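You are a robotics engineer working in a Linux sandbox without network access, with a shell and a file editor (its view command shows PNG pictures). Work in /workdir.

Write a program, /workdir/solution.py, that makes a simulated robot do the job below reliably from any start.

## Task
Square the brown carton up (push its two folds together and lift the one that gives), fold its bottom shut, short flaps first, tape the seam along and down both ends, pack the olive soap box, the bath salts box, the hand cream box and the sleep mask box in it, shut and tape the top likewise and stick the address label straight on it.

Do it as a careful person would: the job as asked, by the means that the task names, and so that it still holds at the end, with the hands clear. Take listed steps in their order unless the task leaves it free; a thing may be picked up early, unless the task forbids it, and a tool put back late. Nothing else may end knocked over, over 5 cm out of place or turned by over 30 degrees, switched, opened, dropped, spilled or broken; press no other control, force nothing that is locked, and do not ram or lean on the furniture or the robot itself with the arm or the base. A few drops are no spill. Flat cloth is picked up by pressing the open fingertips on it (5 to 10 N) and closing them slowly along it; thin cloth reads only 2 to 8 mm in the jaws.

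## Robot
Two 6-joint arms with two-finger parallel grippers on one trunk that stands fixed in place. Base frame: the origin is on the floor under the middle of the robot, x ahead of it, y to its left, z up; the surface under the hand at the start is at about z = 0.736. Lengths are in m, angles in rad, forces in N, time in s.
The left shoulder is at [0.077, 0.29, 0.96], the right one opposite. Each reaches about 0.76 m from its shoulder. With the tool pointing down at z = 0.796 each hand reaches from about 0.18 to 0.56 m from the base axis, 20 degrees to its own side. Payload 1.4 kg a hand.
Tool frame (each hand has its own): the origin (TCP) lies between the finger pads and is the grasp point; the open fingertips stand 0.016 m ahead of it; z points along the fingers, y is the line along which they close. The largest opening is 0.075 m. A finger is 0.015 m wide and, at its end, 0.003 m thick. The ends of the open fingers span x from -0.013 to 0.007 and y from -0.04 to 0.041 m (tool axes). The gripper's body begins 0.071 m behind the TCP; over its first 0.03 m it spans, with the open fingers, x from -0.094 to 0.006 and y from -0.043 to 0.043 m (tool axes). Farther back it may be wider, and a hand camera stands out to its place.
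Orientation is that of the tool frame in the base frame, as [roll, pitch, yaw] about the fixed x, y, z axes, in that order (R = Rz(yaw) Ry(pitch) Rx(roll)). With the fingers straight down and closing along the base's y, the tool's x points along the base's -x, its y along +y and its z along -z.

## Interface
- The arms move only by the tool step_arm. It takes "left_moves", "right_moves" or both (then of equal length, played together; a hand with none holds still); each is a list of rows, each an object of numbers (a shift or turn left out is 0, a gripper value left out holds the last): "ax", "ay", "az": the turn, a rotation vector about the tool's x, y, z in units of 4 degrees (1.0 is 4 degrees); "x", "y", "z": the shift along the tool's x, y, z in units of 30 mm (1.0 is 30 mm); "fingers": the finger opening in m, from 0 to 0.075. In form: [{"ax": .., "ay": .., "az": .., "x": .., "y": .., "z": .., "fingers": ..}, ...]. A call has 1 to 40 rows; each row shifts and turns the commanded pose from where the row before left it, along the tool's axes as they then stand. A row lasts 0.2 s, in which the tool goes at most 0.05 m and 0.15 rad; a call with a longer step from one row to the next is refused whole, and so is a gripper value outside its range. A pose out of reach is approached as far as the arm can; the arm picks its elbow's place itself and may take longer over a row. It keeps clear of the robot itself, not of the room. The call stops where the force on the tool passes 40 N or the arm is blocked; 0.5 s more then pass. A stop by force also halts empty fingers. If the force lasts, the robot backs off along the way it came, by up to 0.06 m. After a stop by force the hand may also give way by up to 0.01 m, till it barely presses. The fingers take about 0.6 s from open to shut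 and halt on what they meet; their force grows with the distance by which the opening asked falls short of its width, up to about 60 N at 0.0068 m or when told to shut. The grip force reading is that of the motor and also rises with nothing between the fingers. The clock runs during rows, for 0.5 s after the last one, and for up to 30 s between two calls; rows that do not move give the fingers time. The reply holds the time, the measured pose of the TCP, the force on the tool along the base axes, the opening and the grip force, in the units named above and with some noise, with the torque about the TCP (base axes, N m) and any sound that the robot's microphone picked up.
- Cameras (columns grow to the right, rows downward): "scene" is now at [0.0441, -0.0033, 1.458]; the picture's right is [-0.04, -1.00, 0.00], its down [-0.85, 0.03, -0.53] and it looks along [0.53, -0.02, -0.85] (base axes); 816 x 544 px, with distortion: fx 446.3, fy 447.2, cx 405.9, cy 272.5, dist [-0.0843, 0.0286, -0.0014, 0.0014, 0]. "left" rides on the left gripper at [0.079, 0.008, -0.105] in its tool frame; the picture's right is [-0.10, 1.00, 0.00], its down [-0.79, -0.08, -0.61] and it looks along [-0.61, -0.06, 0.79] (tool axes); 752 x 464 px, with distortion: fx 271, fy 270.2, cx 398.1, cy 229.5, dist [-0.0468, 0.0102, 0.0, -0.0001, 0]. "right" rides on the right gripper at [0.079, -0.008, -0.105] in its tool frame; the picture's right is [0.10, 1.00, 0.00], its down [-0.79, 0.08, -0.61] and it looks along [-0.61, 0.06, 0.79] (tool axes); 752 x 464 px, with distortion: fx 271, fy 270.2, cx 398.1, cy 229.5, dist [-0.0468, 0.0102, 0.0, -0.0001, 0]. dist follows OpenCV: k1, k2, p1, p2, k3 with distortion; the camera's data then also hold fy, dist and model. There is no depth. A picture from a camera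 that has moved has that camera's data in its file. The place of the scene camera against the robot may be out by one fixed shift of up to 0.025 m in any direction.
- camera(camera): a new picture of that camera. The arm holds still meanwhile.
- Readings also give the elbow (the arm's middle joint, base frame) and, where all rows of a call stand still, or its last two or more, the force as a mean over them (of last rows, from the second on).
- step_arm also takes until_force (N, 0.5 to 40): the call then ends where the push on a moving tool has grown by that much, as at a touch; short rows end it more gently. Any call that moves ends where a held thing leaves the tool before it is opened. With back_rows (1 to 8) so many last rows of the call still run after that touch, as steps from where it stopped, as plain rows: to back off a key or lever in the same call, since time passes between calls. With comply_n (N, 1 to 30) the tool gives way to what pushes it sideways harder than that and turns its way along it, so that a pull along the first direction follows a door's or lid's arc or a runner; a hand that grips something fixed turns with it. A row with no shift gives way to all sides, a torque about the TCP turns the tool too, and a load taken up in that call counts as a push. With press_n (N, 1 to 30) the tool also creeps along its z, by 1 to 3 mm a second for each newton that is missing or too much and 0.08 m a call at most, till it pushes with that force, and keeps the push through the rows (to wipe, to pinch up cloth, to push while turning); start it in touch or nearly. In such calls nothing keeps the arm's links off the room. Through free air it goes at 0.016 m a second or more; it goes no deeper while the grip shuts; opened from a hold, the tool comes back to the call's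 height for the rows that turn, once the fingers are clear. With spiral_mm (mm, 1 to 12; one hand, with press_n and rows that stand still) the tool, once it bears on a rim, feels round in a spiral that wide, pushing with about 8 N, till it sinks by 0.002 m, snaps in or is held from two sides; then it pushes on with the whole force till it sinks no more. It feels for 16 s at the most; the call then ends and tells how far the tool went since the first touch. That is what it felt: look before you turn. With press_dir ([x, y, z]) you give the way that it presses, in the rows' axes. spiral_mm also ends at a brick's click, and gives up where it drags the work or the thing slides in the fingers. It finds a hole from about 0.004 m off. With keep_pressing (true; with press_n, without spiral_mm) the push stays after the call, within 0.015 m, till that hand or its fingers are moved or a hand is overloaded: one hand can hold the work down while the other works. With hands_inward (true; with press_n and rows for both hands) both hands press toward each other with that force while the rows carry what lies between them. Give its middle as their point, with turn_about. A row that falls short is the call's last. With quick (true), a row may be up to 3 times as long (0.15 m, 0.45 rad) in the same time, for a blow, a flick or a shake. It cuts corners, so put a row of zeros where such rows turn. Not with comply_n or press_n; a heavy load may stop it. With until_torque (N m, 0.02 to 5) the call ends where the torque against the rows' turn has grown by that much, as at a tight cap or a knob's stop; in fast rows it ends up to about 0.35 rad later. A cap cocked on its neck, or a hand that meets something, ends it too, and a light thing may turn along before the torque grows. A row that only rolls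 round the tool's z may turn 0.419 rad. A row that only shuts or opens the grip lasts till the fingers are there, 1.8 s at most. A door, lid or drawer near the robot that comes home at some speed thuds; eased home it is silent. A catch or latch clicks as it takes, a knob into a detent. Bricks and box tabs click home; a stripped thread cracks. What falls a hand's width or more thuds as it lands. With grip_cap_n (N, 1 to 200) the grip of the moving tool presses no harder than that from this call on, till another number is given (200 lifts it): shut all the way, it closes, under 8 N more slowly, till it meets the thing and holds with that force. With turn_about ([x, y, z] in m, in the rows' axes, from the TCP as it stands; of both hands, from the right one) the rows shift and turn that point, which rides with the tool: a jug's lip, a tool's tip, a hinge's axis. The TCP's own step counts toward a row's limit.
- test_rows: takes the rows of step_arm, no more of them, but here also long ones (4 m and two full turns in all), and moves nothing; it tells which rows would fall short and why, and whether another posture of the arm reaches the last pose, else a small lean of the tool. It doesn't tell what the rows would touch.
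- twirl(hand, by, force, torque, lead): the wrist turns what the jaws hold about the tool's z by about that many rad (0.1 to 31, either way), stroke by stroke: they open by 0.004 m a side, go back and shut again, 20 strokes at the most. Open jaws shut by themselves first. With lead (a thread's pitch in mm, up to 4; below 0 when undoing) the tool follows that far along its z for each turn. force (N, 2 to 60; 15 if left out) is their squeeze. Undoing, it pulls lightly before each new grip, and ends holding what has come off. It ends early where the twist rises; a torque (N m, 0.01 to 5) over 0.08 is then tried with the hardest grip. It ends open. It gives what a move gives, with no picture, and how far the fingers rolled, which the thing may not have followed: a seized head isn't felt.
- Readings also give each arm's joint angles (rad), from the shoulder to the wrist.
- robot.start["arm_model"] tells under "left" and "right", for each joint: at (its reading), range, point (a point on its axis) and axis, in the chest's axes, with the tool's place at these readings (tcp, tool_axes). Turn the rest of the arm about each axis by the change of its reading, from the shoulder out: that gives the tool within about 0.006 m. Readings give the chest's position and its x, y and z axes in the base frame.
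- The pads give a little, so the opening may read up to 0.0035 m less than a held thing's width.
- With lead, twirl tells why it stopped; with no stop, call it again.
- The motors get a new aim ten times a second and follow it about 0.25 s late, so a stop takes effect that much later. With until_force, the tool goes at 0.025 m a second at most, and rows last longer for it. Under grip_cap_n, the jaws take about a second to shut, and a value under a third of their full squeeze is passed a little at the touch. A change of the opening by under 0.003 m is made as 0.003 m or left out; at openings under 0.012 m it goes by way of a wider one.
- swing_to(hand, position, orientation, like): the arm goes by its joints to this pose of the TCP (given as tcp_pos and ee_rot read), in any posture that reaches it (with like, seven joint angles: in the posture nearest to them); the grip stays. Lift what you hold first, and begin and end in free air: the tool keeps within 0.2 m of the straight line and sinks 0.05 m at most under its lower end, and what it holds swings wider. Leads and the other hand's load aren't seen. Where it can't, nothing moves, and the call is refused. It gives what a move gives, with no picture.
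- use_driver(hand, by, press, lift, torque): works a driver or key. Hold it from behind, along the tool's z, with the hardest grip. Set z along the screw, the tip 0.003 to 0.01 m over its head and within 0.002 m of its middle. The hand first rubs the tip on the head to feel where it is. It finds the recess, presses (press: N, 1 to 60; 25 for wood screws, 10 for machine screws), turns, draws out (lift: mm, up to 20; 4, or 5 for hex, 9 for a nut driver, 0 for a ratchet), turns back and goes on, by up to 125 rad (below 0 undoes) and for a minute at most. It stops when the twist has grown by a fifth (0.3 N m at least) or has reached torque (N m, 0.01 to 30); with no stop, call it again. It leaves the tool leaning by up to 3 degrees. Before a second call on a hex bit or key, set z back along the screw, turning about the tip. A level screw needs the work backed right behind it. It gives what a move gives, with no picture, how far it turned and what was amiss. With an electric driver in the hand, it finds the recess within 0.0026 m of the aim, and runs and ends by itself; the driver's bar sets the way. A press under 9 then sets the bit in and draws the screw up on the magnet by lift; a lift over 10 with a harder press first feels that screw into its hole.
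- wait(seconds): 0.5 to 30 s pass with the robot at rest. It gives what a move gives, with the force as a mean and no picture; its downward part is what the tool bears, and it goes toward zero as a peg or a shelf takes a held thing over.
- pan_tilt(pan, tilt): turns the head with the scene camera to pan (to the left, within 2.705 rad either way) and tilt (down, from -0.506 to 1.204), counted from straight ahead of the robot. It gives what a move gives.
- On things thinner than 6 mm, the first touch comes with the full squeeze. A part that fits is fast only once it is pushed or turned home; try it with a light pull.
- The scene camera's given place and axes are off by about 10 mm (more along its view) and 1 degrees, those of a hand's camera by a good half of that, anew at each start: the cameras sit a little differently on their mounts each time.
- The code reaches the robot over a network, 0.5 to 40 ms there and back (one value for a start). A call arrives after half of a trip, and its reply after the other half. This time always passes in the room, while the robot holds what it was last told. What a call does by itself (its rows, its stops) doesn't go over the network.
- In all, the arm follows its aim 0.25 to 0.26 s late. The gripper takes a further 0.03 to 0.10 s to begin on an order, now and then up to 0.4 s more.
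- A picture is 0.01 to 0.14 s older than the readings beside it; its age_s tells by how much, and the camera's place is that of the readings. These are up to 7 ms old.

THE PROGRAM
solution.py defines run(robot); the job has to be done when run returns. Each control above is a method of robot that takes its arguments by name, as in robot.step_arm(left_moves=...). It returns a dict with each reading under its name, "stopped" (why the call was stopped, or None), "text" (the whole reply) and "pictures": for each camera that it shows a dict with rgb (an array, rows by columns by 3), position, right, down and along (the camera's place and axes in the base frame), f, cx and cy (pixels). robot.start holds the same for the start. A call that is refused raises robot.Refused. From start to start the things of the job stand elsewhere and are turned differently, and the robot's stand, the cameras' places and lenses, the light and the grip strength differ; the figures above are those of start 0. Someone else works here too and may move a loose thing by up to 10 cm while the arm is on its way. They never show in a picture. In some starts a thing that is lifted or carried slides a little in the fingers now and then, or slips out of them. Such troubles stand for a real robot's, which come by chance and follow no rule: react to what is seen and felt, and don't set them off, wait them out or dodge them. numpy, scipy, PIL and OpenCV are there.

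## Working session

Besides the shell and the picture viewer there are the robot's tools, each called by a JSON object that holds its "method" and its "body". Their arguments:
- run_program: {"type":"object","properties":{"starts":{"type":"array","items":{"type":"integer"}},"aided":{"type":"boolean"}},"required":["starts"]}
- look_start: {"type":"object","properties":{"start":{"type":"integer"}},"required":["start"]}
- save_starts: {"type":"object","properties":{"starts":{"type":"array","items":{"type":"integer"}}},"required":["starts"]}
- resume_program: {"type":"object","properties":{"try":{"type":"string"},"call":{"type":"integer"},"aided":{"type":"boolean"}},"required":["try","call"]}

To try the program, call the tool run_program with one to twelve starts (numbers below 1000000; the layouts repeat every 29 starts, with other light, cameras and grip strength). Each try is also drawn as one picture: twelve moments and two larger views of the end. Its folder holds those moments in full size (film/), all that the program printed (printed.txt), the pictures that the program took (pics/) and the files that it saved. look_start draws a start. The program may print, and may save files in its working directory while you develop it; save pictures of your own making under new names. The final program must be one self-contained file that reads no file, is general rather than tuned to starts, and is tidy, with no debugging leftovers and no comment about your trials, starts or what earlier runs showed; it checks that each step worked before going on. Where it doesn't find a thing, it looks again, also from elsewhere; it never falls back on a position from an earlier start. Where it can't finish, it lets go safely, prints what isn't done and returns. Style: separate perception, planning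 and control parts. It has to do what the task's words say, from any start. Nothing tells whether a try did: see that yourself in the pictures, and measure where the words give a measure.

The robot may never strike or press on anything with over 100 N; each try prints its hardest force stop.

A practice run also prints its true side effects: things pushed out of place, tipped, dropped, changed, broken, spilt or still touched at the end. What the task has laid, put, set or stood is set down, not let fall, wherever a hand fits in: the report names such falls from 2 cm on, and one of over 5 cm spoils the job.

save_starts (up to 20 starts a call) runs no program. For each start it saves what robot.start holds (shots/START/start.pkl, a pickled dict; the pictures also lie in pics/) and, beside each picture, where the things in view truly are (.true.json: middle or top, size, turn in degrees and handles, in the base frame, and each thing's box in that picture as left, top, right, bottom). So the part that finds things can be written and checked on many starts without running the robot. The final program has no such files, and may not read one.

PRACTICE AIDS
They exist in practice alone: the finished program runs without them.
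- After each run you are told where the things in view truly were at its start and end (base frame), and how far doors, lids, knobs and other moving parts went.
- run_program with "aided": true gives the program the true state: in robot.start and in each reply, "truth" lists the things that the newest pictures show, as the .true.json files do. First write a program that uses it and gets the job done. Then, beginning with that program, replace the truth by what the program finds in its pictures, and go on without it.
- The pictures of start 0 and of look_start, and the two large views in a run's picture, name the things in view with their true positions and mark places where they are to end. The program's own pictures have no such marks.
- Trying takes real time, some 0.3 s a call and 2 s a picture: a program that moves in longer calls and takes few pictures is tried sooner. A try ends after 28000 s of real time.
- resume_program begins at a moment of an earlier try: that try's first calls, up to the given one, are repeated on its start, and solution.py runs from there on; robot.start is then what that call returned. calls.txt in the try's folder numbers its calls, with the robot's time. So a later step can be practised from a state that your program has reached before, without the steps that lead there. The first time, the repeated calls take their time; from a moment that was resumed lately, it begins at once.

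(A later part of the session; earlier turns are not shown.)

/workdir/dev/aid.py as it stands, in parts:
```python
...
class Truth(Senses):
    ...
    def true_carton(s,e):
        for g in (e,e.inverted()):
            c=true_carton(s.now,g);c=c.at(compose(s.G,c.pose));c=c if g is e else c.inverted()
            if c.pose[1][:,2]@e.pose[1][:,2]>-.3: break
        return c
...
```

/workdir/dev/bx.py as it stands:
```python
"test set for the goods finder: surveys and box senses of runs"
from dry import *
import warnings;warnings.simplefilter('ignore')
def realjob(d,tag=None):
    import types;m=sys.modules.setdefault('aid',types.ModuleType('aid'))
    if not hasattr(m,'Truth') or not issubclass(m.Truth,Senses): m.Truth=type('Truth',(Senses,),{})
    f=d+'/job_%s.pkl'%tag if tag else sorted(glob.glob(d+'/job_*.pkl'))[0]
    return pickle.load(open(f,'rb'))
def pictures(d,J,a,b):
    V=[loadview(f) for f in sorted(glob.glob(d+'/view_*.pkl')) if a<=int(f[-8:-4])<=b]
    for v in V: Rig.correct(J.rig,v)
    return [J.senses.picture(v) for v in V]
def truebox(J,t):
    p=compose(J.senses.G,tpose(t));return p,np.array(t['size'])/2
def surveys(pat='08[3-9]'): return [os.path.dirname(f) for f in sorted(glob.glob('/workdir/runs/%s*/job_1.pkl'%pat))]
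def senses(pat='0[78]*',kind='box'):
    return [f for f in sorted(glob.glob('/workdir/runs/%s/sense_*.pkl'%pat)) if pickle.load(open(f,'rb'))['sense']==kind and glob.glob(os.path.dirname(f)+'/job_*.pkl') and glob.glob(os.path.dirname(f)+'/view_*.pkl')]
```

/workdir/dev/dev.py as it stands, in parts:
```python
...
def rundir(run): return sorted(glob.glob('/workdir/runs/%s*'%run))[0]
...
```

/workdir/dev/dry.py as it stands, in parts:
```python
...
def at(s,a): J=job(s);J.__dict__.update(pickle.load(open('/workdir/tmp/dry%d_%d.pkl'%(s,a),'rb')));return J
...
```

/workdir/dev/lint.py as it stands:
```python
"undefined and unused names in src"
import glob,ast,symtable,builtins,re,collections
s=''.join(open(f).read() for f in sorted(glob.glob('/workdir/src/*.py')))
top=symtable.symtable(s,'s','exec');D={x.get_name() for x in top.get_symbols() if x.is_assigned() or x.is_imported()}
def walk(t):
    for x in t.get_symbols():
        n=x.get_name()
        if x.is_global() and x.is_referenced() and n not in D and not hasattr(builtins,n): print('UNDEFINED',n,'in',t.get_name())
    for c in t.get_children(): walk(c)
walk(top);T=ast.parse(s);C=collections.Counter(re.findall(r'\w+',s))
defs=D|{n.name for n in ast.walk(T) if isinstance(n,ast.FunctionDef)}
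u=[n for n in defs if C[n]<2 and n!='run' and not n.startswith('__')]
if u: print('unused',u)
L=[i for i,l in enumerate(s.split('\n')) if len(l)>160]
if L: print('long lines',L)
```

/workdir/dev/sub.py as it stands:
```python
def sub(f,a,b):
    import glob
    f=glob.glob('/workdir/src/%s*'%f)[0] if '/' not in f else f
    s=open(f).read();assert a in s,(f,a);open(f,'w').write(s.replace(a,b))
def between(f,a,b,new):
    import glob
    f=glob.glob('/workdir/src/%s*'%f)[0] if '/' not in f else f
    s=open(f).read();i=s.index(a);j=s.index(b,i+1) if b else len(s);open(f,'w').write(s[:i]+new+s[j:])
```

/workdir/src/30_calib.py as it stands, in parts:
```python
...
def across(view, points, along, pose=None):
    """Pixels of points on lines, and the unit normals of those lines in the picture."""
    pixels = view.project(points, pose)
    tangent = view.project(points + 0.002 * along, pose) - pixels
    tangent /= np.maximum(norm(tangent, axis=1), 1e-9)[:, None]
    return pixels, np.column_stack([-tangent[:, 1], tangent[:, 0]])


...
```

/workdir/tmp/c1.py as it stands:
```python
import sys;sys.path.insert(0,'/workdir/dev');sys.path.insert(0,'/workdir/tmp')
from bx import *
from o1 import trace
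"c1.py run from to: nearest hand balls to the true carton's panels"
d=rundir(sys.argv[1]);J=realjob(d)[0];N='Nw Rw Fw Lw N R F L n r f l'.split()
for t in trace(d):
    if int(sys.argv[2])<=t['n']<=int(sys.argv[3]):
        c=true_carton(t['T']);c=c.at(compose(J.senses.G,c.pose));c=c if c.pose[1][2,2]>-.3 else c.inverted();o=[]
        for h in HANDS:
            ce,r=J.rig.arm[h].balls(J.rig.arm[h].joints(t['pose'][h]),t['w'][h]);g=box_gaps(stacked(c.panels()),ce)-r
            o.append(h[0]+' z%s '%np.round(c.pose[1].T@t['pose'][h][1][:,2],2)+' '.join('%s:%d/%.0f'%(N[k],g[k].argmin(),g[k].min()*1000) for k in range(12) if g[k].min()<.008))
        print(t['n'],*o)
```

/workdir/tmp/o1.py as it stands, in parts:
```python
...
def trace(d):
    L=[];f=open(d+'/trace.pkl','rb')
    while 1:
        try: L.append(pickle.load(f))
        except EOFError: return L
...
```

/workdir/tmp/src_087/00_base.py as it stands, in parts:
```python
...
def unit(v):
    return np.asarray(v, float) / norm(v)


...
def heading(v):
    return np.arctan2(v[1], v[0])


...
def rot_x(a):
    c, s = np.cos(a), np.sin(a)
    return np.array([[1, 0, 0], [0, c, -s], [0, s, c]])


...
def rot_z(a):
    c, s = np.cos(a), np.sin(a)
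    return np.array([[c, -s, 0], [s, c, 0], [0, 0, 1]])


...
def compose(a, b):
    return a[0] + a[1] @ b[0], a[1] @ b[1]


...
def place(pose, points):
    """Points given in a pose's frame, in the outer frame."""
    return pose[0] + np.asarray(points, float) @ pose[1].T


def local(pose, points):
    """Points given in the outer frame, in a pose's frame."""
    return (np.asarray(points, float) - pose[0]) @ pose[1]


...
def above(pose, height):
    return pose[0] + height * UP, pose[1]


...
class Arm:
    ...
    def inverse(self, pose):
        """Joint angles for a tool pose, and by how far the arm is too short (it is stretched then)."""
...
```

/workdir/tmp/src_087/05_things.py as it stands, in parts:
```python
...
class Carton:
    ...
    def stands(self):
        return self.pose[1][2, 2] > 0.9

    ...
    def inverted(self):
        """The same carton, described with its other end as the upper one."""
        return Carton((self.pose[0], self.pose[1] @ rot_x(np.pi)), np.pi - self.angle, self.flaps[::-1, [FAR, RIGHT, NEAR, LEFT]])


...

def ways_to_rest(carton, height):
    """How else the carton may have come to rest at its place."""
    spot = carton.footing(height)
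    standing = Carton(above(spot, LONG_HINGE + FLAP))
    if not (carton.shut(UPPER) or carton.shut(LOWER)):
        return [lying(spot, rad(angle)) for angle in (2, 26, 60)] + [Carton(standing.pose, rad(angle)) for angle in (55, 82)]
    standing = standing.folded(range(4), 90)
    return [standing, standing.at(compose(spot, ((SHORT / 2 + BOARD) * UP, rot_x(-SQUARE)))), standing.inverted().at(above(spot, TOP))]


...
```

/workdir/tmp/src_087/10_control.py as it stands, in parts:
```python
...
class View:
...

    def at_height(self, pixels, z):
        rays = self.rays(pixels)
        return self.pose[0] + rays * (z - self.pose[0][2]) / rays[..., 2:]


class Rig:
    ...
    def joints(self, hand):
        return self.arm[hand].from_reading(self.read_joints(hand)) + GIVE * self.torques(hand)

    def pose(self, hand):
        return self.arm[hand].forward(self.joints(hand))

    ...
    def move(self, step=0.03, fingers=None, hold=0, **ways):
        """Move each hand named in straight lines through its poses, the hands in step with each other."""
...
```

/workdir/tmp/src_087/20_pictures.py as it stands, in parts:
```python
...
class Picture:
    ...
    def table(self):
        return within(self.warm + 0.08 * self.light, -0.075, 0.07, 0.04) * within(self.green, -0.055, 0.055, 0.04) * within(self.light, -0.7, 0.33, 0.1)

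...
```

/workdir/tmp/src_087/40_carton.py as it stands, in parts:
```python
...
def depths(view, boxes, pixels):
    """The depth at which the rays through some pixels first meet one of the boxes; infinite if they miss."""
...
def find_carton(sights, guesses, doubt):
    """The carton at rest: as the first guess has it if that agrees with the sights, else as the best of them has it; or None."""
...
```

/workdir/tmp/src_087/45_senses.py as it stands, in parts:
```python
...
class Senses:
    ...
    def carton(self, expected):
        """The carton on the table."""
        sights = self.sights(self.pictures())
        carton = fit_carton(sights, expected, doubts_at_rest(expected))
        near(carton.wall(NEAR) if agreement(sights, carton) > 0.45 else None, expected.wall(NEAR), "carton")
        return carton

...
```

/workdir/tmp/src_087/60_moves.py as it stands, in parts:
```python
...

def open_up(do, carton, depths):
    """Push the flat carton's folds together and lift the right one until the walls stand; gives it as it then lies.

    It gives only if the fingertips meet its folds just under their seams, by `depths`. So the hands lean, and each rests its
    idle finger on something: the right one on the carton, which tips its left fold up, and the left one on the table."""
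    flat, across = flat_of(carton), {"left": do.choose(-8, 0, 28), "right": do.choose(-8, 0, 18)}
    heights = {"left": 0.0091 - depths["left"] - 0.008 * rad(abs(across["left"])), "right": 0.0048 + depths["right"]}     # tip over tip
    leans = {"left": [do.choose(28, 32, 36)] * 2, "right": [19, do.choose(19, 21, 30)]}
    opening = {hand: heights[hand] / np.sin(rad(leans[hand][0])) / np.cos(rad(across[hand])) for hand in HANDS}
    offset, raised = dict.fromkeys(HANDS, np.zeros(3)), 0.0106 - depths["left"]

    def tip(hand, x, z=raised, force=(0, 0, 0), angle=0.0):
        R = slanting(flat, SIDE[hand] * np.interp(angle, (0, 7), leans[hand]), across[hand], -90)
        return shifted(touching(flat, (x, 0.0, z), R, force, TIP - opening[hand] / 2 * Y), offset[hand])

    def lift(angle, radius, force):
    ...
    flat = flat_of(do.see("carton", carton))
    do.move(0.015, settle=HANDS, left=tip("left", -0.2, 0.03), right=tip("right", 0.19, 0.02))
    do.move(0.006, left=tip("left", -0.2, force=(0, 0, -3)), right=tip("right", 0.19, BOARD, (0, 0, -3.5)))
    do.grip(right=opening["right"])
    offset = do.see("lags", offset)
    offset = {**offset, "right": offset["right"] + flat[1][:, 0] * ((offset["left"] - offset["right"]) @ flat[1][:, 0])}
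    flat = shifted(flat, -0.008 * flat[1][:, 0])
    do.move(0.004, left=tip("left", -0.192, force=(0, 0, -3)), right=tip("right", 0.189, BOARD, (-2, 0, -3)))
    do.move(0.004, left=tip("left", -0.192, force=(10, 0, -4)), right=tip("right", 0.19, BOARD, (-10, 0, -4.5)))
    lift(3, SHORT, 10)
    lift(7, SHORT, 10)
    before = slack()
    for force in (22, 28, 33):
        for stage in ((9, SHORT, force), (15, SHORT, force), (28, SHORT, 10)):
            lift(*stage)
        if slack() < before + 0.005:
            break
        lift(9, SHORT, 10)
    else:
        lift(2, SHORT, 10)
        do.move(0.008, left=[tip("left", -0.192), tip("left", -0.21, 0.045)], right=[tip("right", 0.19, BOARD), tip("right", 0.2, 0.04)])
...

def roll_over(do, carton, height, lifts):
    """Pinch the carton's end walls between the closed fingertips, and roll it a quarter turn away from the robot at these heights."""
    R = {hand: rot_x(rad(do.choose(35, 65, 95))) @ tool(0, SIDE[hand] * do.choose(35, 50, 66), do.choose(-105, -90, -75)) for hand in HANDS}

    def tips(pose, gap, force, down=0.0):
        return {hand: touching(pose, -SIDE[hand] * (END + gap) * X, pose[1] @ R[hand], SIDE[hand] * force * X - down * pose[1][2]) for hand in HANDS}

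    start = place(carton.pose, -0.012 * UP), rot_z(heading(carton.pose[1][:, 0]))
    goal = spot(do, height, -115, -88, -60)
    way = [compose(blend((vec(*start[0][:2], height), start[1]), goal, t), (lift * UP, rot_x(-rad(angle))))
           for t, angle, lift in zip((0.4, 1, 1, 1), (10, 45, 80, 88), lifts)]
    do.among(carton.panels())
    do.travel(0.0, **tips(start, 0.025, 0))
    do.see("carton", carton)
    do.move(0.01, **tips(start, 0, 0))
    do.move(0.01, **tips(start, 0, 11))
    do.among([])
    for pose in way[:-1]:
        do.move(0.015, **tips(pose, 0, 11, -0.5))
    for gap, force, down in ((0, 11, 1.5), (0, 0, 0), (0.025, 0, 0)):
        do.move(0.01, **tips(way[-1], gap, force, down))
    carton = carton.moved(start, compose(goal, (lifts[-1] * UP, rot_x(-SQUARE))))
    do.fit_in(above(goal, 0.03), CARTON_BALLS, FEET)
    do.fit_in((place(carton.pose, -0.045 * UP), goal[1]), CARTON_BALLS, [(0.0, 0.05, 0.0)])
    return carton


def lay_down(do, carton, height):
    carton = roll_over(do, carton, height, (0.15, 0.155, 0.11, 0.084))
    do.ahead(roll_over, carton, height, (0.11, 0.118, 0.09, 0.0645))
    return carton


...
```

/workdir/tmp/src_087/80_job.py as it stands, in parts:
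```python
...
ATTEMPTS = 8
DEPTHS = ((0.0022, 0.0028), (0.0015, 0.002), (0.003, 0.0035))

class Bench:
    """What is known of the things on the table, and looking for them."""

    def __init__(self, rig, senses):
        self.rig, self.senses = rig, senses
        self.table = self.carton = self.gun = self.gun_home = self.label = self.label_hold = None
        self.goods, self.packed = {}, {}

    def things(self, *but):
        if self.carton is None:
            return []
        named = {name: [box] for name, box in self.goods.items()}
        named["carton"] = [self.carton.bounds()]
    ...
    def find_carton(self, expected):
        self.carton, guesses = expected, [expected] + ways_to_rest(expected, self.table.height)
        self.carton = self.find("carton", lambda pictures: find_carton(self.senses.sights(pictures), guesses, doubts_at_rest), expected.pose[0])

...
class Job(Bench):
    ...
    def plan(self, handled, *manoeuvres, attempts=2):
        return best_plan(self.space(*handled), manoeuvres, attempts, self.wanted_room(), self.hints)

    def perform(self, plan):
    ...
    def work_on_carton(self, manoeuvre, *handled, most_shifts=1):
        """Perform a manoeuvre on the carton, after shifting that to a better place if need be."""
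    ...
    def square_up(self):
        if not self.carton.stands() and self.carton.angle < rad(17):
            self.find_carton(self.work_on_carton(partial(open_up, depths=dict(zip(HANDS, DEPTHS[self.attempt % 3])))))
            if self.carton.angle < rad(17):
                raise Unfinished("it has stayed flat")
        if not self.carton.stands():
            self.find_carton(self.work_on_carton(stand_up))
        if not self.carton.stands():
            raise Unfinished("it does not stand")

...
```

```bash
cd /workdir && python3 tmp/o1.py '08[2348]_*' 2>&1 | sed 's/_start/ /; s/R \[[^]]* \([^] ]\+\) *\] L \[ *\([^ ]*\) [^]]* \([^] ]\+\) *\]/R \1 L \2 \3/' | awk '{print $1,$2,$5,$7,$8,"acr",$12,$14,$15}' | sort -k8 -n | paste - - | column -t
```

```text
bash: column: command not found
```

```bash
cd /workdir && python3 tmp/o1.py '08[2348]_*' 2>&1 | sed 's/_start/ /; s/R \[[^]]* \([^] ]\+\) *\] L \[ *\([^ ]*\) [^]]* \([^] ]\+\) *\]/R \1 L \2 \3/' | awk '{print $14,$15,"s"$2,"R"$5,"L"$8}' | sort -n | paste - - - - | tr '\t' '|'
```

```text
-35 -- s14 R47.6 L63.9|-35 -- s18 R12.1 L20.6|-35 -- s18 R12.3 L20.5|-35 -- s18 R12.8 L17.5
-35 OK s18 R-0.5 L14.6|-34 OK s18 R-1.5 L13.3|-33 -- s14 R-3.1 L10.|-29 -- s26 R-2. L13.7
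-29 -- s26 R-3.5 L12.|-29 -- s26 R-4.2 L12.5|-29 -- s26 R-4.3 L12.7|-29 OK s26 R-2.1 L11.4
-28 OK s30 R-2.8 L-2.|-28 OK s33 R-1.3 L-3.8|-28 OK s33 R-1.6 L-3.6|-28 OK s47 R-2.1 L-4.1
-26 -- s34 R-3.5 L7.8|-26 OK s46 R-3.7 L-2.7|-24 OK s14 R-0.1 L11.7|-24 OK s40 R-1.9 L-1.3
-22 OK s39 R-2.3 L-1.2|-21 OK s29 R-0.7 L-3.5|-20 OK s46 R0. L60.3|-19 -- s46 R-1.1 L22.1
-19 OK s44 R0.2 L-1.2|-18 OK s42 R-2.3 L-3.4|-16 -- s14 R47.1 L46.|-14 OK s31 R-0.9 L-3.6
-13 OK s14 R-3.7 L-2.3|-13 OK s31 R-0.3 L-3.5|-12 OK s41 R-2.6 L-1.5|-8 -- s42 R-2.8 L-0.6
-8 OK s12 R-0.9 L-0.|-7 -- s36 R-3.9 L-0.8|-7 OK s12 R-0.6 L-0.7|-6 -- s35 R-2.5 L-0.2
-6 OK s35 R-2.4 L-1.|-5 -- s35 R-3.3 L-1.|-5 -- s36 R-3. L-0.4|-4 -- s35 R-2.9 L-1.
-4 -- s35 R-4. L7.7|-4 -- s35 R-4.2 L-0.6|-4 OK s12 R1.3 L-3.1|-4 OK s3 R-4.6 L-2.7
-4 OK s34 R-2.8 L-2.7|-3 -- s35 R-2.6 L-0.7|-2 -- s36 R-3.3 L-0.5|-2 -- s36 R-3.5 L0.1
-2 -- s36 R-5.1 L7.8|-2 OK s12 R0.2 L-1.2|-1 -- s36 R-4. L-0.9|-1 OK s32 R-0.6 L-0.2
-0 OK s3 R-0.4 L-4.4|-0 OK s3 R-1.5 L-3.2|-0 OK s3 R-1.6 L-2.6|-0 OK s3 R-4. L-2.
-0 OK s37 R-4.9 L-1.1|-0 OK s45 R-0.9 L0.3|0 -- s12 R13.1 L17.6|0 -- s12 R13.5 L18.7
0 OK s3 R-1.3 L-2.8|0 OK s37 R-3.7 L-2.|3 OK s14 R-4.3 L-0.9|4 OK s38 R-0.8 L-2.4
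```

```bash
cd /workdir && for d in runs/088_* runs/084_start3[356]; do grep "roll_over:47[46]" $d/trace.txt | grep -o " z\[[^]]*\]" | python3 -c "
import sys,numpy as np
print([int(np.degrees(np.arccos(float(l.strip()[2:-1].split()[2])))) for l in sys.stdin])"; done; grep -v heard runs/088_start44/log.txt | cut -c1-170 | sed -n 5,70p
```

```text
[8, 44, 82, 98, 132, 171]
[8, 43, 80, 99, 134, 171]
[8, 45, 80, 99, 133, 168]
[8, 43, 79, 99, 134, 168]
[11, 47, 83, 98, 146, 160]
[8, 36, 43, 99, 134, 168]
[8, 33, 0]
[8, 44, 80, 98, 134, 171]
[8, 43, 79, 90, 90, 90, 99, 135, 171, 180, 180, 180]
[8, 42, 77, 90, 90, 90, 98, 134, 168, 180, 180, 180]
[8, 43, 75, 90, 90, 90, 98, 132, 168, 180, 180, 180]
> #129 stand_up (0.44 -0.15 -93) 1 fold_flaps:323 l.J5, 3 stand_up:187 fit
== step 2 at call 168 t 314 cpu 61
> #168 move_gun (0.46 -0.58 39) 
> #185 tuck (0.44 -0.13 -94) 
> #206 fold (0.52 -0.17 -53) 
#246 find carton d[0 -6 0] r[0 0 -1] th88 up[40 87 44 76] lo[0 0 0 0] ERR d[2 2 -4] r[0 0 1] th-0 up[1 -2 3 -12] lo[-1 -1 0 0] ag0.90
> #246 tape (0.53 -0.19 -54) 
#251 gun d[-4 -1 0] r[0 0 0] ERR d[-7 -3 0] r[0 0 0]
#262 gun_grip d[-16 2 -12] r[0 20 0] FAILED
Trouble with shutting and taping the bottom: the tape gun in the hand is not to be seen.
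> #299 tape (0.53 -0.19 -54) 
tape shares [None, 1.0, 1.0]
== step 3 at call 366 t 618 cpu 88
> #366 shift_shut (0.48 -0.19 -70) 
> #388 lay_down (0.46 -0.14 -95) 
> #407 set_upright (0.45 -0.22 -97) 
== step 4 at call 427 t 735 cpu 111
> #427 move_box (0.43 -0.01 -19) 
> #451 pack (-0.04 0.05 0) 
== step 5 at call 479 t 817 cpu 118
> #479 move_box (0.42 -0.02 -23) 
> #503 pack (0.04 0.05 180) 
== step 6 at call 528 t 894 cpu 125
> #528 pack (-0.05 -0.03 0) 
#533 box d[7 8 0] r[0 0 1] ERR d[7 7 0] r[0 0 1]
Trouble with packing the hand cream box: the right hand has slipped or is caught.
> #557 pack (-0.05 -0.02 0) 
  #578 the right forearm leant on something, up to 8 N
  #579 the right forearm leant on something, up to 7 N
Trouble with packing the hand cream box: the right hand has slipped or is caught.
> #616 move_box (0.43 -0.01 -19) 
> #639 pack (-0.05 -0.02 0) 
== step 7 at call 665 t 1132 cpu 167
> #665 move_box (0.43 -0.01 -19) 
> #687 pack (0.04 -0.02 180) 
== step 8 at call 713 t 1207 cpu 174
> #713 shift_open (0.45 -0.13 -91) 
> #728 tuck (0.45 -0.14 -92) 
> #749 fold (0.49 -0.18 -57) 
> #788 tape (0.49 -0.18 -58) 
#793 gun d[-4 -1 0] r[0 0 0] ERR d[-7 -4 0] r[0 0 0]
#804 gun_grip d[-1 0 0] r[0 0 0] ERR d[5 -2 -5] r[0 -2 0]
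Trouble with shutting and taping the top: the right hand has slipped or is caught.
> #842 tape (0.49 -0.18 -60) 
#858 gun_grip d[-8 3 -9] r[0 23 0] FAILED
Trouble with shutting and taping the top: the tape gun in the hand is not to be seen.
> #876 tape (0.49 -0.18 -60) 
Trouble with shutting and taping the top: the right hand has slipped or is caught.
== step end at call 921 t 1521 cpu 200
```

```bash
cd /workdir && cat > tmp/e.py <<'E'
import sys;sys.path.insert(0,'dev')
from sub import *
sub('60','''    """Pinch the carton's end walls between the closed fingertips, and roll it a quarter turn away from the robot at these heights."""''',
'''    """Pinch the carton's end walls between the closed fingertips, and roll it a quarter turn away from the robot at these heights.

    The pinch is on the robot's side of its centre of weight, so that it can slip only the way it is to go."""''')
sub('60','''    start = place(carton.pose, -0.012 * UP), rot_z(heading(carton.pose[1][:, 0]))
''','''    start = compose((place(carton.pose, -0.012 * UP), rot_z(heading(carton.pose[1][:, 0]))), (-0.012 * Y, np.eye(3)))
''')
sub('60','def roll_over(','LAYING_LIFTS, RIGHTING_LIFTS = (0.15, 0.165, 0.135, 0.096), (0.11, 0.127, 0.103, 0.0765)\n\n\ndef roll_over(')
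sub('60','(0.15, 0.155, 0.11, 0.084)','LAYING_LIFTS')
sub('60','(0.11, 0.118, 0.09, 0.0645)','RIGHTING_LIFTS')
sub('60','''    do.move(0.004, left=tip("left", -0.192, force=(10, 0, -4))''','''    do.move(0.004, left=tip("left", -0.192, force=(1, 0, -4)), right=tip("right", 0.189, BOARD, (-5.5, 0, -3.5)))
    do.move(0.004, left=tip("left", -0.192, force=(10, 0, -4))''')
sub('60','"right": 0.0048 + depths["right"]}     # tip over tip','\n               "right": 0.0048 + depths["right"] + 0.004 * rad(abs(across["right"]))}     # tip over tip')
sub('60','rad(abs(across["left"])), \n','rad(abs(across["left"])),\n')
sub('60','def open_up(do, carton, depths):','def open_up(do, carton, depths, forces):')
sub('60','for force in (22, 28, 33):','for force in forces:')
sub('80','DEPTHS = ((0.0022, 0.0028), (0.0015, 0.002), (0.003, 0.0035))','SQUEEZES = ((0.0027, 0.002, (22, 27)), (0.0033, 0.001, (22, 28)), (0.002, 0.003, (22, 28, 33)))    # how deep each hand pushes, and how hard')
sub('80','''            self.find_carton(self.work_on_carton(partial(open_up, depths=dict(zip(HANDS, DEPTHS[self.attempt % 3])))))
''','''            *depths, forces = SQUEEZES[self.attempt % len(SQUEEZES)]
            self.find_carton(self.work_on_carton(partial(open_up, depths=dict(zip(HANDS, depths)), forces=forces)))
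''')
sub('05','''def ways_to_rest(carton, height):
    """How else the carton may have come to rest at its place."""''','''def ways_to_rest(carton, height, righted):
    """How else the carton may have come to rest at its place. On its flaps it has the same outline as on its bottom, once `righted`."""''')
sub('05','''    return [standing, standing.at(compose(spot, ((SHORT / 2 + BOARD) * UP, rot_x(-SQUARE)))), standing.inverted().at(above(spot, TOP))]''',
'''    return [standing.at(compose(spot, ((SHORT / 2 + BOARD) * UP, rot_x(-SQUARE)))), standing.inverted().at(above(spot, TOP)) if righted else standing]''')
sub('80','ways_to_rest(expected, self.table.height)','ways_to_rest(expected, self.table.height, self.righted)')
sub('80','''    """What is known of the things on the table, and looking for them."""
''','''    """What is known of the things on the table, and looking for them."""

    righted = False
''')
sub('80','''        if not self.carton.stands():
            self.find_carton(self.perform(self.plan(["carton"], *(''','''        if not self.carton.stands():
            self.righted = True
            self.find_carton(self.perform(self.plan(["carton"], *(''')
between('10','    def at_height(','\n\nclass','')
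E
python3 tmp/e.py; sed -n 33,42p src/10_control.py; python3 dev/lint.py; dev/tr.sh 088_start44 534 538 | cut -c1-90; dev/tr.sh 088_start44 573 581| cut -c1-130; dev/tr.sh 088_start44 810 820| cut -c1-140;  dev/tr.sh 088_start44 895 912| cut -c1-140
```

```text
        x, y = xd, yd
        for _ in range(10):
            gain, dx, dy = self._distortion(x, y)
            x, y = (xd - dx) / gain, (yd - dy) / gain
        return np.stack([x, y, np.ones_like(x)], -1) @ self.pose[1].T



class Rig:
    """The robot, moved in true poses: makes up for the readings' errors, friction, loads and pushes."""
#534 pick_box:561 r[0 0 2] P[-2 -2 2] w58.1 C[454 -227 801] y-99 th88 [0 90 0 90 1 0 0 -1]
#535 pick_box:561 r[-15 -6 -20] P[-1 -2 3] w58.1 C[455 -227 801] y-99 th88 [0 90 0 90 1 0 
#536 pick_box:561 r[-14 -6 -21] P[-1 -1 1] w58.1 C[455 -227 801] y-99 th88 [0 90 0 90 1 0 
#537 pick_box:562 r[-32 25 18] P[-1 -4 -7] w58.3 C[450 -236 801] y-100 th88 [0 90 0 90 1 0
#538 perform:155 l[1 2 0] P[0 0 0] w0.0 r[0 2 3] P[-1 -1 0] w58.1 C[450 -237 801] y-100 th
#574 carton d[0 1 1] r[0 0 1] th92 up[3 3 3 2] lo[88 90 89 89] ERR d[1 1 -2] r[0 0 1] th-1 up[3 2 1 1] lo[0 0 -1 -1] ag0.89
#575 put_box:579 r[1 3 -2] P[0 -1 1] w31.3 C[450 -237 801] y-100 th88 [90 90 0 90 2 1 0 2]
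#576 put_box:579 r[-1 -1 -2] P[0 -1 0] w31.3 C[450 -237 801] y-100 th88 [90 90 0 90 2 1 0 2]
#577 put_box:579 r[-1 1 1] P[0 -1 1] w31.3 C[450 -237 801] y-100 th88 [90 90 0 90 2 1 0 2]
#578 put_box:580 r[32 4 29] P[-2 2 -6] w31.3 C[451 -237 802] y-100 th88 [90 90 0 90 -6 1 0 2]
#579 put_box:583 r[-1 2 2] P[0 -1 0] w31.3 C[450 -237 801] y-100 th88 [90 90 0 90 -1 1 0 2]
#580 perform:155 l[0 1 0] P[0 0 0] w0.0 r[0 1 1] P[0 0 0] w31.3 C[450 -237 801] y-100 th88 [90 90 0 90 -1 1 0 2]
#581 put_back:715 r[-2 -2 0] P[-1 0 0] w31.3 C[450 -237 801] y-100 th88 [90 90 0 90 -1 0 0 2]
#810 run_tape:423 l[-2 1 -3] P[0 0 -5] w75.1 C[489 -186 801] y-58 th89 [0 0 0 0 56 88 55 88]
#811 run_tape:424 l[-3 1 6] P[2 -3 -15] w34.6 C[489 -186 801] y-58 th89 [0 0 0 0 90 90 90 90]
#813 carton d[2 -1 2] r[0 1 1] th91 up[90 90 90 90] lo[88 90 89 89] ERR d[3 0 -2] r[0 1 1] th-0 up[0 0 0 0] lo[0 0 0 -1] ag0.89
#814 run_tape:428 r[3 -1 2] P[0 0 -1] w21.9 C[489 -186 801] y-58 th89 [0 0 0 90 90 90 90 90]
#815 run_tape:428 r[-2 0 -4] P[0 0 -1] w21.9 C[489 -186 801] y-58 th89 [0 0 0 90 90 90 90 90]
#816 run_tape:428 r[-2 2 1] P[0 0 -1] w21.9 C[489 -186 801] y-58 th89 [0 0 0 90 90 90 90 90]
#817 run_tape:429 l[-5 -1 6] P[3 -5 -14] w34.6 r[-3 3 6] P[-2 5 -1] w21.9 C[489 -186 801] y-58 th89 [0 0 0 90 90 90 90 90]
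#818 run_tape:430 r[-4 4 -2] P[-2 5 -2] w21.9 C[489 -186 801] y-58 th89 [0 0 0 90 90 90 90 90]
#819 run_tape:431 r[-4 4 -2] P[-1 4 -1] w21.9 C[489 -186 801] y-58 th89 [0 0 0 90 90 90 90 90]
#820 run_tape:432 l[-5 0 5] P[2 -2 -14] w34.8 r[4 1 4] P[0 0 -1] w21.9 C[489 -186 801] y-58 th89 [0 0 0 90 90 90 90 90]
#895 carton d[0 -1 5] r[1 0 0] th90 up[87 91 88 91] lo[88 90 89 89] ERR d[2 0 -2] r[0 0 1] th-1 up[-3 2 -2 1] lo[0 0 0 0] ag0.90
#896 run_tape:423 l[4 -5 11] P[0 0 -1] w75.1 C[493 -184 801] y-60 th89 [0 0 0 0 90 90 90 90]
#897 run_tape:424 l[3 -7 9] P[0 0 -13] w35.1 C[493 -184 801] y-60 th89 [0 0 0 0 90 90 90 90]
#899 carton d[0 -2 4] r[1 1 2] th89 up[89 90 90 90] lo[88 90 89 89] ERR d[2 -1 -3] r[0 1 2] th-2 up[-1 1 0 0] lo[0 0 0 0] ag0.87
#900 run_tape:428 r[0 2 -2] P[0 -1 0] w21.9 C[493 -184 801] y-60 th89 [0 0 0 0 90 90 90 90]
#901 run_tape:428 r[0 -2 -1] P[0 0 0] w21.9 C[493 -184 801] y-60 th89 [0 0 0 0 90 90 90 90]
#902 run_tape:428 r[0 1 1] P[0 0 0] w21.9 C[493 -184 801] y-60 th89 [0 0 0 0 90 90 90 90]
#903 run_tape:429 l[6 -12 9] P[0 0 -10] w35.1 r[-9 6 5] P[-2 4 -2] w21.9 C[489 -178 801] y-60 th89 [0 0 0 0 90 90 90 90]
#904 run_tape:430 r[-7 9 -1] P[-2 4 -1] w21.9 C[489 -178 801] y-60 th89 [0 0 0 0 90 90 90 90]
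#905 run_tape:431 r[-7 9 -1] P[-2 3 -1] w21.9 C[489 -178 801] y-60 th89 [0 0 0 0 90 90 90 90]
#906 run_tape:432 l[7 -12 9] P[-2 3 -10] w35.1 r[1 4 0] P[0 0 -1] w21.9 C[489 -178 801] y-60 th89 [0 0 0 0 90 90 90 90]
#907 run_tape:433 r[6 -2 4] P[0 0 -1] w21.9 C[489 -178 801] y-60 th89 [0 0 0 0 90 90 90 90]
#908 run_tape:434 r[-3 -21 -26] P[-1 2 -3] w21.9 C[489 -178 801] y-60 th89 [0 0 0 0 90 90 90 90]
#909 run_tape:435 r[17 -43 -31] P[-3 5 -1] w21.9 C[486 -173 801] y-61 th89 [0 0 0 0 90 90 90 90]
#910 perform:155 l[4 -1 2] P[-1 1 1] w35.1 r[-2 -3 0] P[0 0 0] w21.9 C[486 -173 801] y-61 th89 [0 0 0 0 90 90 90 90]
#911 perform:155 l[4 -1 2] P[-1 1 1] w59.9 C[486 -173 801] y-61 th89 [0 0 0 0 90 90 90 90]
#912 back_off:711 l[2 3 -2] P[0 0 0] w59.9 C[486 -173 801] y-61 th89 [0 0 0 0 90 90 90 90]
```

```bash
cd /workdir && sed -i '38d' src/10_control.py && cat > tmp/j1.py <<'E'
import sys;sys.path.insert(0,'/workdir/dev');sys.path.insert(0,'/workdir/tmp')
from bx import *
from o1 import trace
import re
"j1.py run hand calls...: aimed joints, joint lag, remarks in the reply"
d=rundir(sys.argv[1]);J=realjob(d)[0];h=sys.argv[2];N=list(map(int,sys.argv[3:]));A=J.rig.arm[h]
for t in trace(d):
    if t['n'] in N:
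        q,s=A.inverse(t['aim'][h]);x=[l for l in t['text'].split('\n') if not re.match(r'(t:|left|right|chest|head)',l)]
        print(t['n'],np.round(deg(q)).astype(int),'short %.0f'%(s*1000),'lag',np.round(deg(A.joints(t['pose'][h])-q)).astype(int),' '.join(x)[:200])
E
python3 tmp/j1.py 088_start44 right 534 535 537 577 578 820 821 822 823 824 907 908 909; python3 tmp/j1.py 088_start44 right 337 338 339 340 341;  sed -n 40,175p src/10_control.py
```

```text
534 [23 80 21 69 64 83] short -1 lag [ 0 -3  6 -4  0  0] 
535 [23 80 21 69 64 83] short -1 lag [0 0 5 0 0 0] 
537 [19 88 14 71 64 79] short 4 lag [ 2 -3  7  0 -8 -1] 
577 [  2  23 106  51  71 103] short -158 lag [0 0 0 0 0 0] 
578 [  2  35 113  32  71 103] short -181 lag [ 0 -3 -1 -3 -1  0] the right forearm leant on something, up to 8 N
820 [-22  24 105 -39  35  15] short -154 lag [ 1 -1  1 -1  1 -1] 
821 [-18  16 114 -40  39  11] short -185 lag [ 0 -1  0 -1  1  0] 
822 [-17  15 116 -41  40   9] short -191 lag [ 0  1  2  1  2 -6] heard: rip
823 [-18  16 118 -40  42   3] short -198 lag [ 0 -1  1 -1  0  0] heard: snap
824 [-18  16 118 -40  42   3] short -198 lag [ 0 -1  1 -1  0  0] 
907 [-18  16 113 -38  40  10] short -183 lag [ 0  0  0 -1  1  0] 
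908 [-17  14 115 -38  41   8] short -190 lag [ 0  1  1  2  2 -6] 
909 [ -9   3 126 -39  49   0] short -230 lag [-1  3  2 -4  5 -6] 
337 [ -9   9 104 -24  44   2] short -152 lag [ 0 -1  0  0  1 -2] 
338 [ -9   9 104 -24  44   2] short -152 lag [ 0 -1  0  0  1 -2] 
339 [ -1  -1 113 -24  52  -4] short -183 lag [ 0 -1 -2  3 -1  1] heard: rip, rip
340 [ 13 -11 123 -23  67 -15] short -217 lag [ 0  0 -1  2  0  0] heard: rip
341 [ 27 -16 128 -23  81 -23] short -235 lag [ 0  0 -1  2  0  0] heard: rip
class Rig:
    """The robot, moved in true poses: makes up for the readings' errors, friction, loads and pushes."""

    ROW_SHIFT, ROW_TURN = 0.044, 0.135

    def __init__(self, robot):
        self.robot, self.reading = robot, robot.start
        self.arm = {hand: TrueArm(hand) for hand in HANDS}
        self.mount = {name: np.zeros(6) for name in HANDS + ("scene",)}
        self.home = {hand: self.read_joints(hand) for hand in HANDS}
        self.sent = {hand: self.read_pose(hand) for hand in HANDS}
        self.aim = {hand: self.pose(hand) for hand in HANDS}
        self.lead = {hand: np.zeros(6) for hand in HANDS}
        self.trim = {hand: np.zeros(6) for hand in HANDS}
        self.load = {hand: Load() for hand in HANDS}

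    def call(self, name, **arguments):
        try:
            reply = getattr(self.robot, name)(**arguments)
        except self.robot.Refused as refusal:
            raise Unfinished("the robot refused: %s" % refusal) from None
        if "left_tcp_pos" in reply:
            self.reading = reply
        return reply

    def read_pose(self, hand):
        return (np.array(self.reading[hand + "_tcp_pos"]),
                Rotation.from_euler("xyz", self.reading[hand + "_ee_rot"]).as_matrix())

    def read_joints(self, hand):
        coarse = np.array(self.reading[hand + "_joint angles"])[[0, 1, 3, 4, 5, 6]]
        fine = NOMINAL[hand].joints(self.read_pose(hand))
        return fine if np.abs(fine - coarse).max() < 0.02 else coarse

    def torques(self, hand):
        """What loads the motors, from how far they are off their commands."""
        return STIFFNESS * np.clip(self.read_joints(hand) - NOMINAL[hand].joints(self.sent[hand]), -0.4, 0.4)

    def joints(self, hand):
        return self.arm[hand].from_reading(self.read_joints(hand)) + GIVE * self.torques(hand)

    def pose(self, hand):
        return self.arm[hand].forward(self.joints(hand))

    def width(self, hand):
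        return self.reading[hand + "_grip_width"]

    def where(self, hand):
        """The place of the hand's working point."""
        return place(self.pose(hand), self.load[hand].point)

    def lag(self, hand):
        """Where the working point is, less where it was aimed."""
        return self.where(hand) - place(self.aim[hand], self.load[hand].point)

    def push(self, hand):
        """The force that the working point exerts, from the motors' loads."""
        arm, q, load = self.arm[hand], self.joints(hand), self.load[hand]
        torques = -self.torques(hand) - STIFFNESS * self.lead[hand] - load.weight * arm.jacobian(q, load.centre)[2]
        trust = 1 / vec(0.4, 0.6, 0.5, 0.07, 0.07, 0.07)
        return np.linalg.lstsq(arm.jacobian(q, load.point).T * trust[:, None], torques * trust, rcond=None)[0]

    def look(self, name="scene"):
        picture = self.call("camera", camera=name)["pictures"][name]
        view = View(name, picture, {hand: self.read_joints(hand) for hand in HANDS},
                    {hand: GIVE * self.torques(hand) for hand in HANDS}, {hand: self.width(hand) for hand in HANDS})
        self.correct(view)
        return view

    def correct(self, view, hands=HANDS):
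        """Give a view the true poses of its camera and of the hands."""
        for hand in hands:
            q = self.arm[hand].from_reading(view.q[hand]) + view.give[hand]
            view.hands[hand] = self.arm[hand].forward(q)
            if hands is HANDS:
                view.balls[hand] = self.arm[hand].balls(q, view.widths[hand])
        mount = self.mount[view.name]
        view.pose = compose(view.told, (mount[:3], turn(mount[3:])))
        if view.name != "scene":
            view.pose = compose(view.hands[view.name], compose(invert(NOMINAL[view.name].forward(view.q[view.name])), view.pose))

    def turn_head(self, pan, tilt):
        self.call("pan_tilt", pan=float(pan), tilt=float(tilt))

    def wait(self, seconds):
        self.call("wait", seconds=float(seconds))

    def _commands(self, hand, poses):
        """What to command for these true poses, with the lead that overcomes each joint's friction."""
        arm = self.arm[hand]
        before, lead, commands, leads = arm.joints(self.aim[hand]), self.lead[hand], [], []
        for pose in poses:
            q = arm.joints(pose)
            friction = vec(0.005, 0.006, 0.009, 0.009, 0.007, 0.006)
            friction[1] += 0.0011 * abs(arm.gravity_torques(q)[1])
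            lead = np.clip(lead + 3.0 * (q - before), -friction, friction)
            wanted = arm.to_reading(q) + lead + self.trim[hand] + arm.strain(q, self.load[hand], push_of(pose))
            wanted[2] = max(wanted[2], 0.3)
            commands.append(NOMINAL[hand].forward(np.clip(wanted, JOINT_MIN + 0.003, JOINT_MAX - 0.003)))
            leads.append(lead)
            before = q
        return commands, leads

    def anchor(self, hand):
        """Make the robot's commanded pose known again, where the hand now is."""
        self.aim[hand], self.lead[hand], self.trim[hand] = self.pose(hand), np.zeros(6), np.zeros(6)
        command = self._commands(hand, [self.aim[hand]])[0][0]
        try:
            self.call("swing_to", hand=hand, position=command[0].tolist(), like=self.reading[hand + "_joint angles"],
                      orientation=Rotation.from_matrix(command[1]).as_euler("xyz").tolist())
            self.sent[hand] = command
        except Unfinished:
            self.sent[hand] = self.read_pose(hand)

    def relax(self):
        """Stop pushing on anything, and forget the loads that are gone."""
        for hand in HANDS:
            self.aim[hand], self.trim[hand] = self.pose(hand), np.zeros(6)
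        self.move(hold=10, **self.aim)
        self.load = {hand: load if self.width(hand) > 0.0002 else Load() for hand, load in self.load.items()}

    def follow(self, paths, fingers=None, hold=0, **options):
        """Play a pose per row for each hand named."""
        count = max(len(path) for path in paths.values()) + hold
        paths = {hand: list(path) + [path[-1]] * (count - len(path)) for hand, path in paths.items()}
        plans = {hand: self._commands(hand, path) for hand, path in paths.items()}
        steps = []
        for i in range(count):
            ends = {hand: (plan[0][i - 1] if i else self.sent[hand], plan[0][i]) for hand, plan in plans.items()}
            parts = int(max(np.max(np.divide(apart(*pair), (0.049, 0.147))) for pair in ends.values())) + 1
            steps += [(i, {hand: blend(*pair, (k + 1) / parts) for hand, pair in ends.items()}) for k in range(parts)]
        for first in range(0, len(steps), 40):
            moves = {hand + "_moves": [] for hand in paths}
            for i, step in steps[first:first + 40]:
                for hand, command in step.items():
                    shift, R = compose(invert(self.sent[hand]), command)
```

```bash
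cd /workdir && cat > tmp/g1.py <<'E'
import sys;sys.path.insert(0,'/workdir/dev');sys.path.insert(0,'/workdir/tmp')
from bx import *
from o1 import trace
"g1.py run from to: roller (believed, aimed, true) in the true carton's frame"
d=rundir(sys.argv[1]);J=realjob(d)[0];G=J.senses.G
for t in trace(d):
    if int(sys.argv[2])<=t['n']<=int(sys.argv[3]):
        c=true_carton(t['T']);c=c.at(compose(G,c.pose));c=c if c.pose[1][2,2]>-.3 else c.inverted()
        g=t['T']['red tape gun'];P=t['pose']['right'];ce=place(G,g['centre']);u=unit(ce-place(G,g['handles'][0]));pt=t['load']['right'].point
        f=lambda p:np.round(local(c.pose,p)*1000).astype(int)
        print(t['n'],t['where'][-3:],'aim',f(place(t['aim']['right'],pt)),'is',f(place(P,pt)),'gun c',f(ce),'in hand',np.round(local(P,ce)*1000).astype(int),'%.0f'%deg(np.arcsin((P[1].T@u)[2])),np.round(local(P,place(G,g['handles'][0]))*1000).astype(int))
E
python3 tmp/g1.py 088_start44 816 826; python3 tmp/g1.py 088_start44 905 909; python3 tmp/c1.py 088_start44 577 578; sed -n 186,243p src/10_control.py
```

```text
816 428 aim [141   2  -7] is [138   1  -7] gun c [233  -1 103] in hand [ 67 -20  -7] 1 [-26  -2  -9]
817 429 aim [129   2  -7] is [125   1  -1] gun c [221  -1 108] in hand [ 66 -21  -7] 2 [-27  -3 -10]
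818 430 aim [130   2  18] is [124   1  16] gun c [219  -1 126] in hand [ 66 -21  -7] 2 [-27  -3 -10]
819 431 aim [130   2  38] is [124   0  36] gun c [220  -2 146] in hand [ 66 -21  -7] 1 [-27  -3 -10]
820 432 aim [131   2  65] is [132   6  69] gun c [214   2 187] in hand [ 67 -20  -7] 1 [-26  -2  -9]
821 433 aim [101   1  65] is [110   6  71] gun c [184   0 195] in hand [ 67 -20  -7] 1 [-27  -2  -9]
822 434 aim [101   1  61] is [124 -10  36] gun c [190 -10 165] in hand [ 66 -21  -6] 2 [-26  -3  -9]
823 155 aim [124 -10  36] is [127 -11  35] gun c [190 -12 164] in hand [ 68 -20  -6] 1 [-26  -3  -8]
824 155 aim [125  -9  35] is [127 -11  35] gun c [190 -10 164] in hand [ 68 -20  -6] 1 [-26  -3  -8]
825 711 aim [125  -9  35] is [127 -11  35] gun c [190 -10 164] in hand [ 68 -20  -6] 1 [-26  -3  -8]
826 715 aim [369 -81  35] is [367 -85  36] gun c [ 332 -224   33] in hand [ 68 -19  -2] 1 [-25  -1  -3]
905 431 aim [136   4  36] is [124   3  35] gun c [220   8 146] in hand [ 64 -21   0] 4 [-29  -4  -7]
906 432 aim [136   4  63] is [134   7  63] gun c [218  10 185] in hand [ 64 -21   0] 4 [-29  -3  -7]
907 433 aim [107   3  64] is [112   8  68] gun c [186   9 194] in hand [ 65 -20   0] 4 [-28  -2  -6]
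908 434 aim [107   3  60] is [123  -9  34] gun c [192  -1 165] in hand [ 64 -21   0] 4 [-29  -3  -7]
909 435 aim [76  3 61] is [121  -3  30] gun c [166   0 170] in hand [ 65 -22   0] 4 [-28  -4  -6]
577 l z[ 0.61  0.68 -0.41]  r z[-0.31 -0.07 -0.95] N:19/7
578 l z[ 0.61  0.69 -0.4 ]  r z[-0.35  0.06 -0.93] 
                if "left the tool" in reply["text"] and not any(self.load[hand].source for hand in paths):    # it had only grazed both fingers
                    reached = np.argmin(np.sum([[apart(pose, self.aim[hand])[0] for pose in path] for hand, path in paths.items()], 0))
                    return self.follow({hand: path[reached:] for hand, path in paths.items()}, fingers, **options)
                raise Unfinished("an arm was stopped: %s" % (reply["stopped"] or "out of reach"))

    def move(self, step=0.03, fingers=None, hold=0, **ways):
        """Move each hand named in straight lines through its poses, the hands in step with each other."""
        ways = {hand: way if isinstance(way, list) else [way] for hand, way in ways.items()}
        legs = max(len(way) for way in ways.values())
        ways = {hand: [self.aim[hand]] + way + [way[-1]] * (legs - len(way)) for hand, way in ways.items()}
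        limit = (min(step, self.ROW_SHIFT), min(5 * step, self.ROW_TURN))
        paths = {hand: [] for hand in ways}
        for i in range(legs):
            rows = 1 + int(max(max(*np.divide(apart(way[i], way[i + 1]), limit), norm(push_of(way[i]) - push_of(way[i + 1])) / 3)
                               for way in ways.values()))
            for hand, way in ways.items():
                paths[hand] += [blend(way[i], way[i + 1], (k + 1) / rows) for k in range(rows)]
        self.follow(paths, fingers, hold)

    def sweep(self, step=0.04, fingers=None, **ways):
        """Move each hand named evenly in its joints through these joint angles: for long ways through free air."""
        limit = (min(step, self.ROW_SHIFT), min(5 * step, self.ROW_TURN))
        paths = {}
        for hand, way in ways.items():
            arm, path = self.arm[hand], [self.aim[hand]]
            for a, b in zip([arm.joints(self.aim[hand])] + way, way):
                dense = [arm.forward(a + (b - a) * t) for t in np.linspace(0, 1, 2 + int(np.abs(b - a).max() / 0.015))]
                for pose, following in zip(dense[1:], dense[2:]):
                    if np.max(np.divide(apart(path[-1], following), limit)) > 1:
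                        path.append(pose)
                path += [dense[-1]] * 2
            paths[hand] = path[1:-1]
        self.follow(paths, fingers)

    def grip(self, most=200, **openings):
        """Set the fingers' openings; they squeeze with no more than `most` N."""
        self.follow({hand: [self.aim[hand]] * (4 if most > 60 else 7) for hand in openings}, openings, grip_cap_n=most)

    def steer(self, hand):
        """In touch: trim the commands toward the aim, across the way that the hand pushes."""
        aim, push = self.aim[hand], push_of(self.aim[hand])
        wanted = shifted(aim, push * (self.lag(hand) @ push) / max(push @ push, 1e-9))
        self.trim[hand] = np.clip(self.trim[hand] + 0.7 * (self.arm[hand].joints(wanted) - self.joints(hand)), -0.25, 0.25)

    def settle(self, *hands, rounds=2, within=0.0015):
        """In free air: trim the commands until the hands are where they are aimed."""
        for _ in range(rounds):
            off = [hand for hand in hands if norm(self.lag(hand)) > within or apart(self.pose(hand), self.aim[hand])[1] > 0.012]
            if not off:
                return
            for hand in off:
                if norm(self.lag(hand)) > 0.006 and self.push(hand) @ unit(self.lag(hand)) < -11:
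                    raise Unfinished("the %s hand has met something" % hand)
                error = self.arm[hand].joints(self.aim[hand]) - self.joints(hand)
                self.trim[hand], self.lead[hand] = np.clip(self.trim[hand] + error, -0.25, 0.25), self.lead[hand] + 3 * error
            self.follow({hand: [self.aim[hand]] for hand in off})
```

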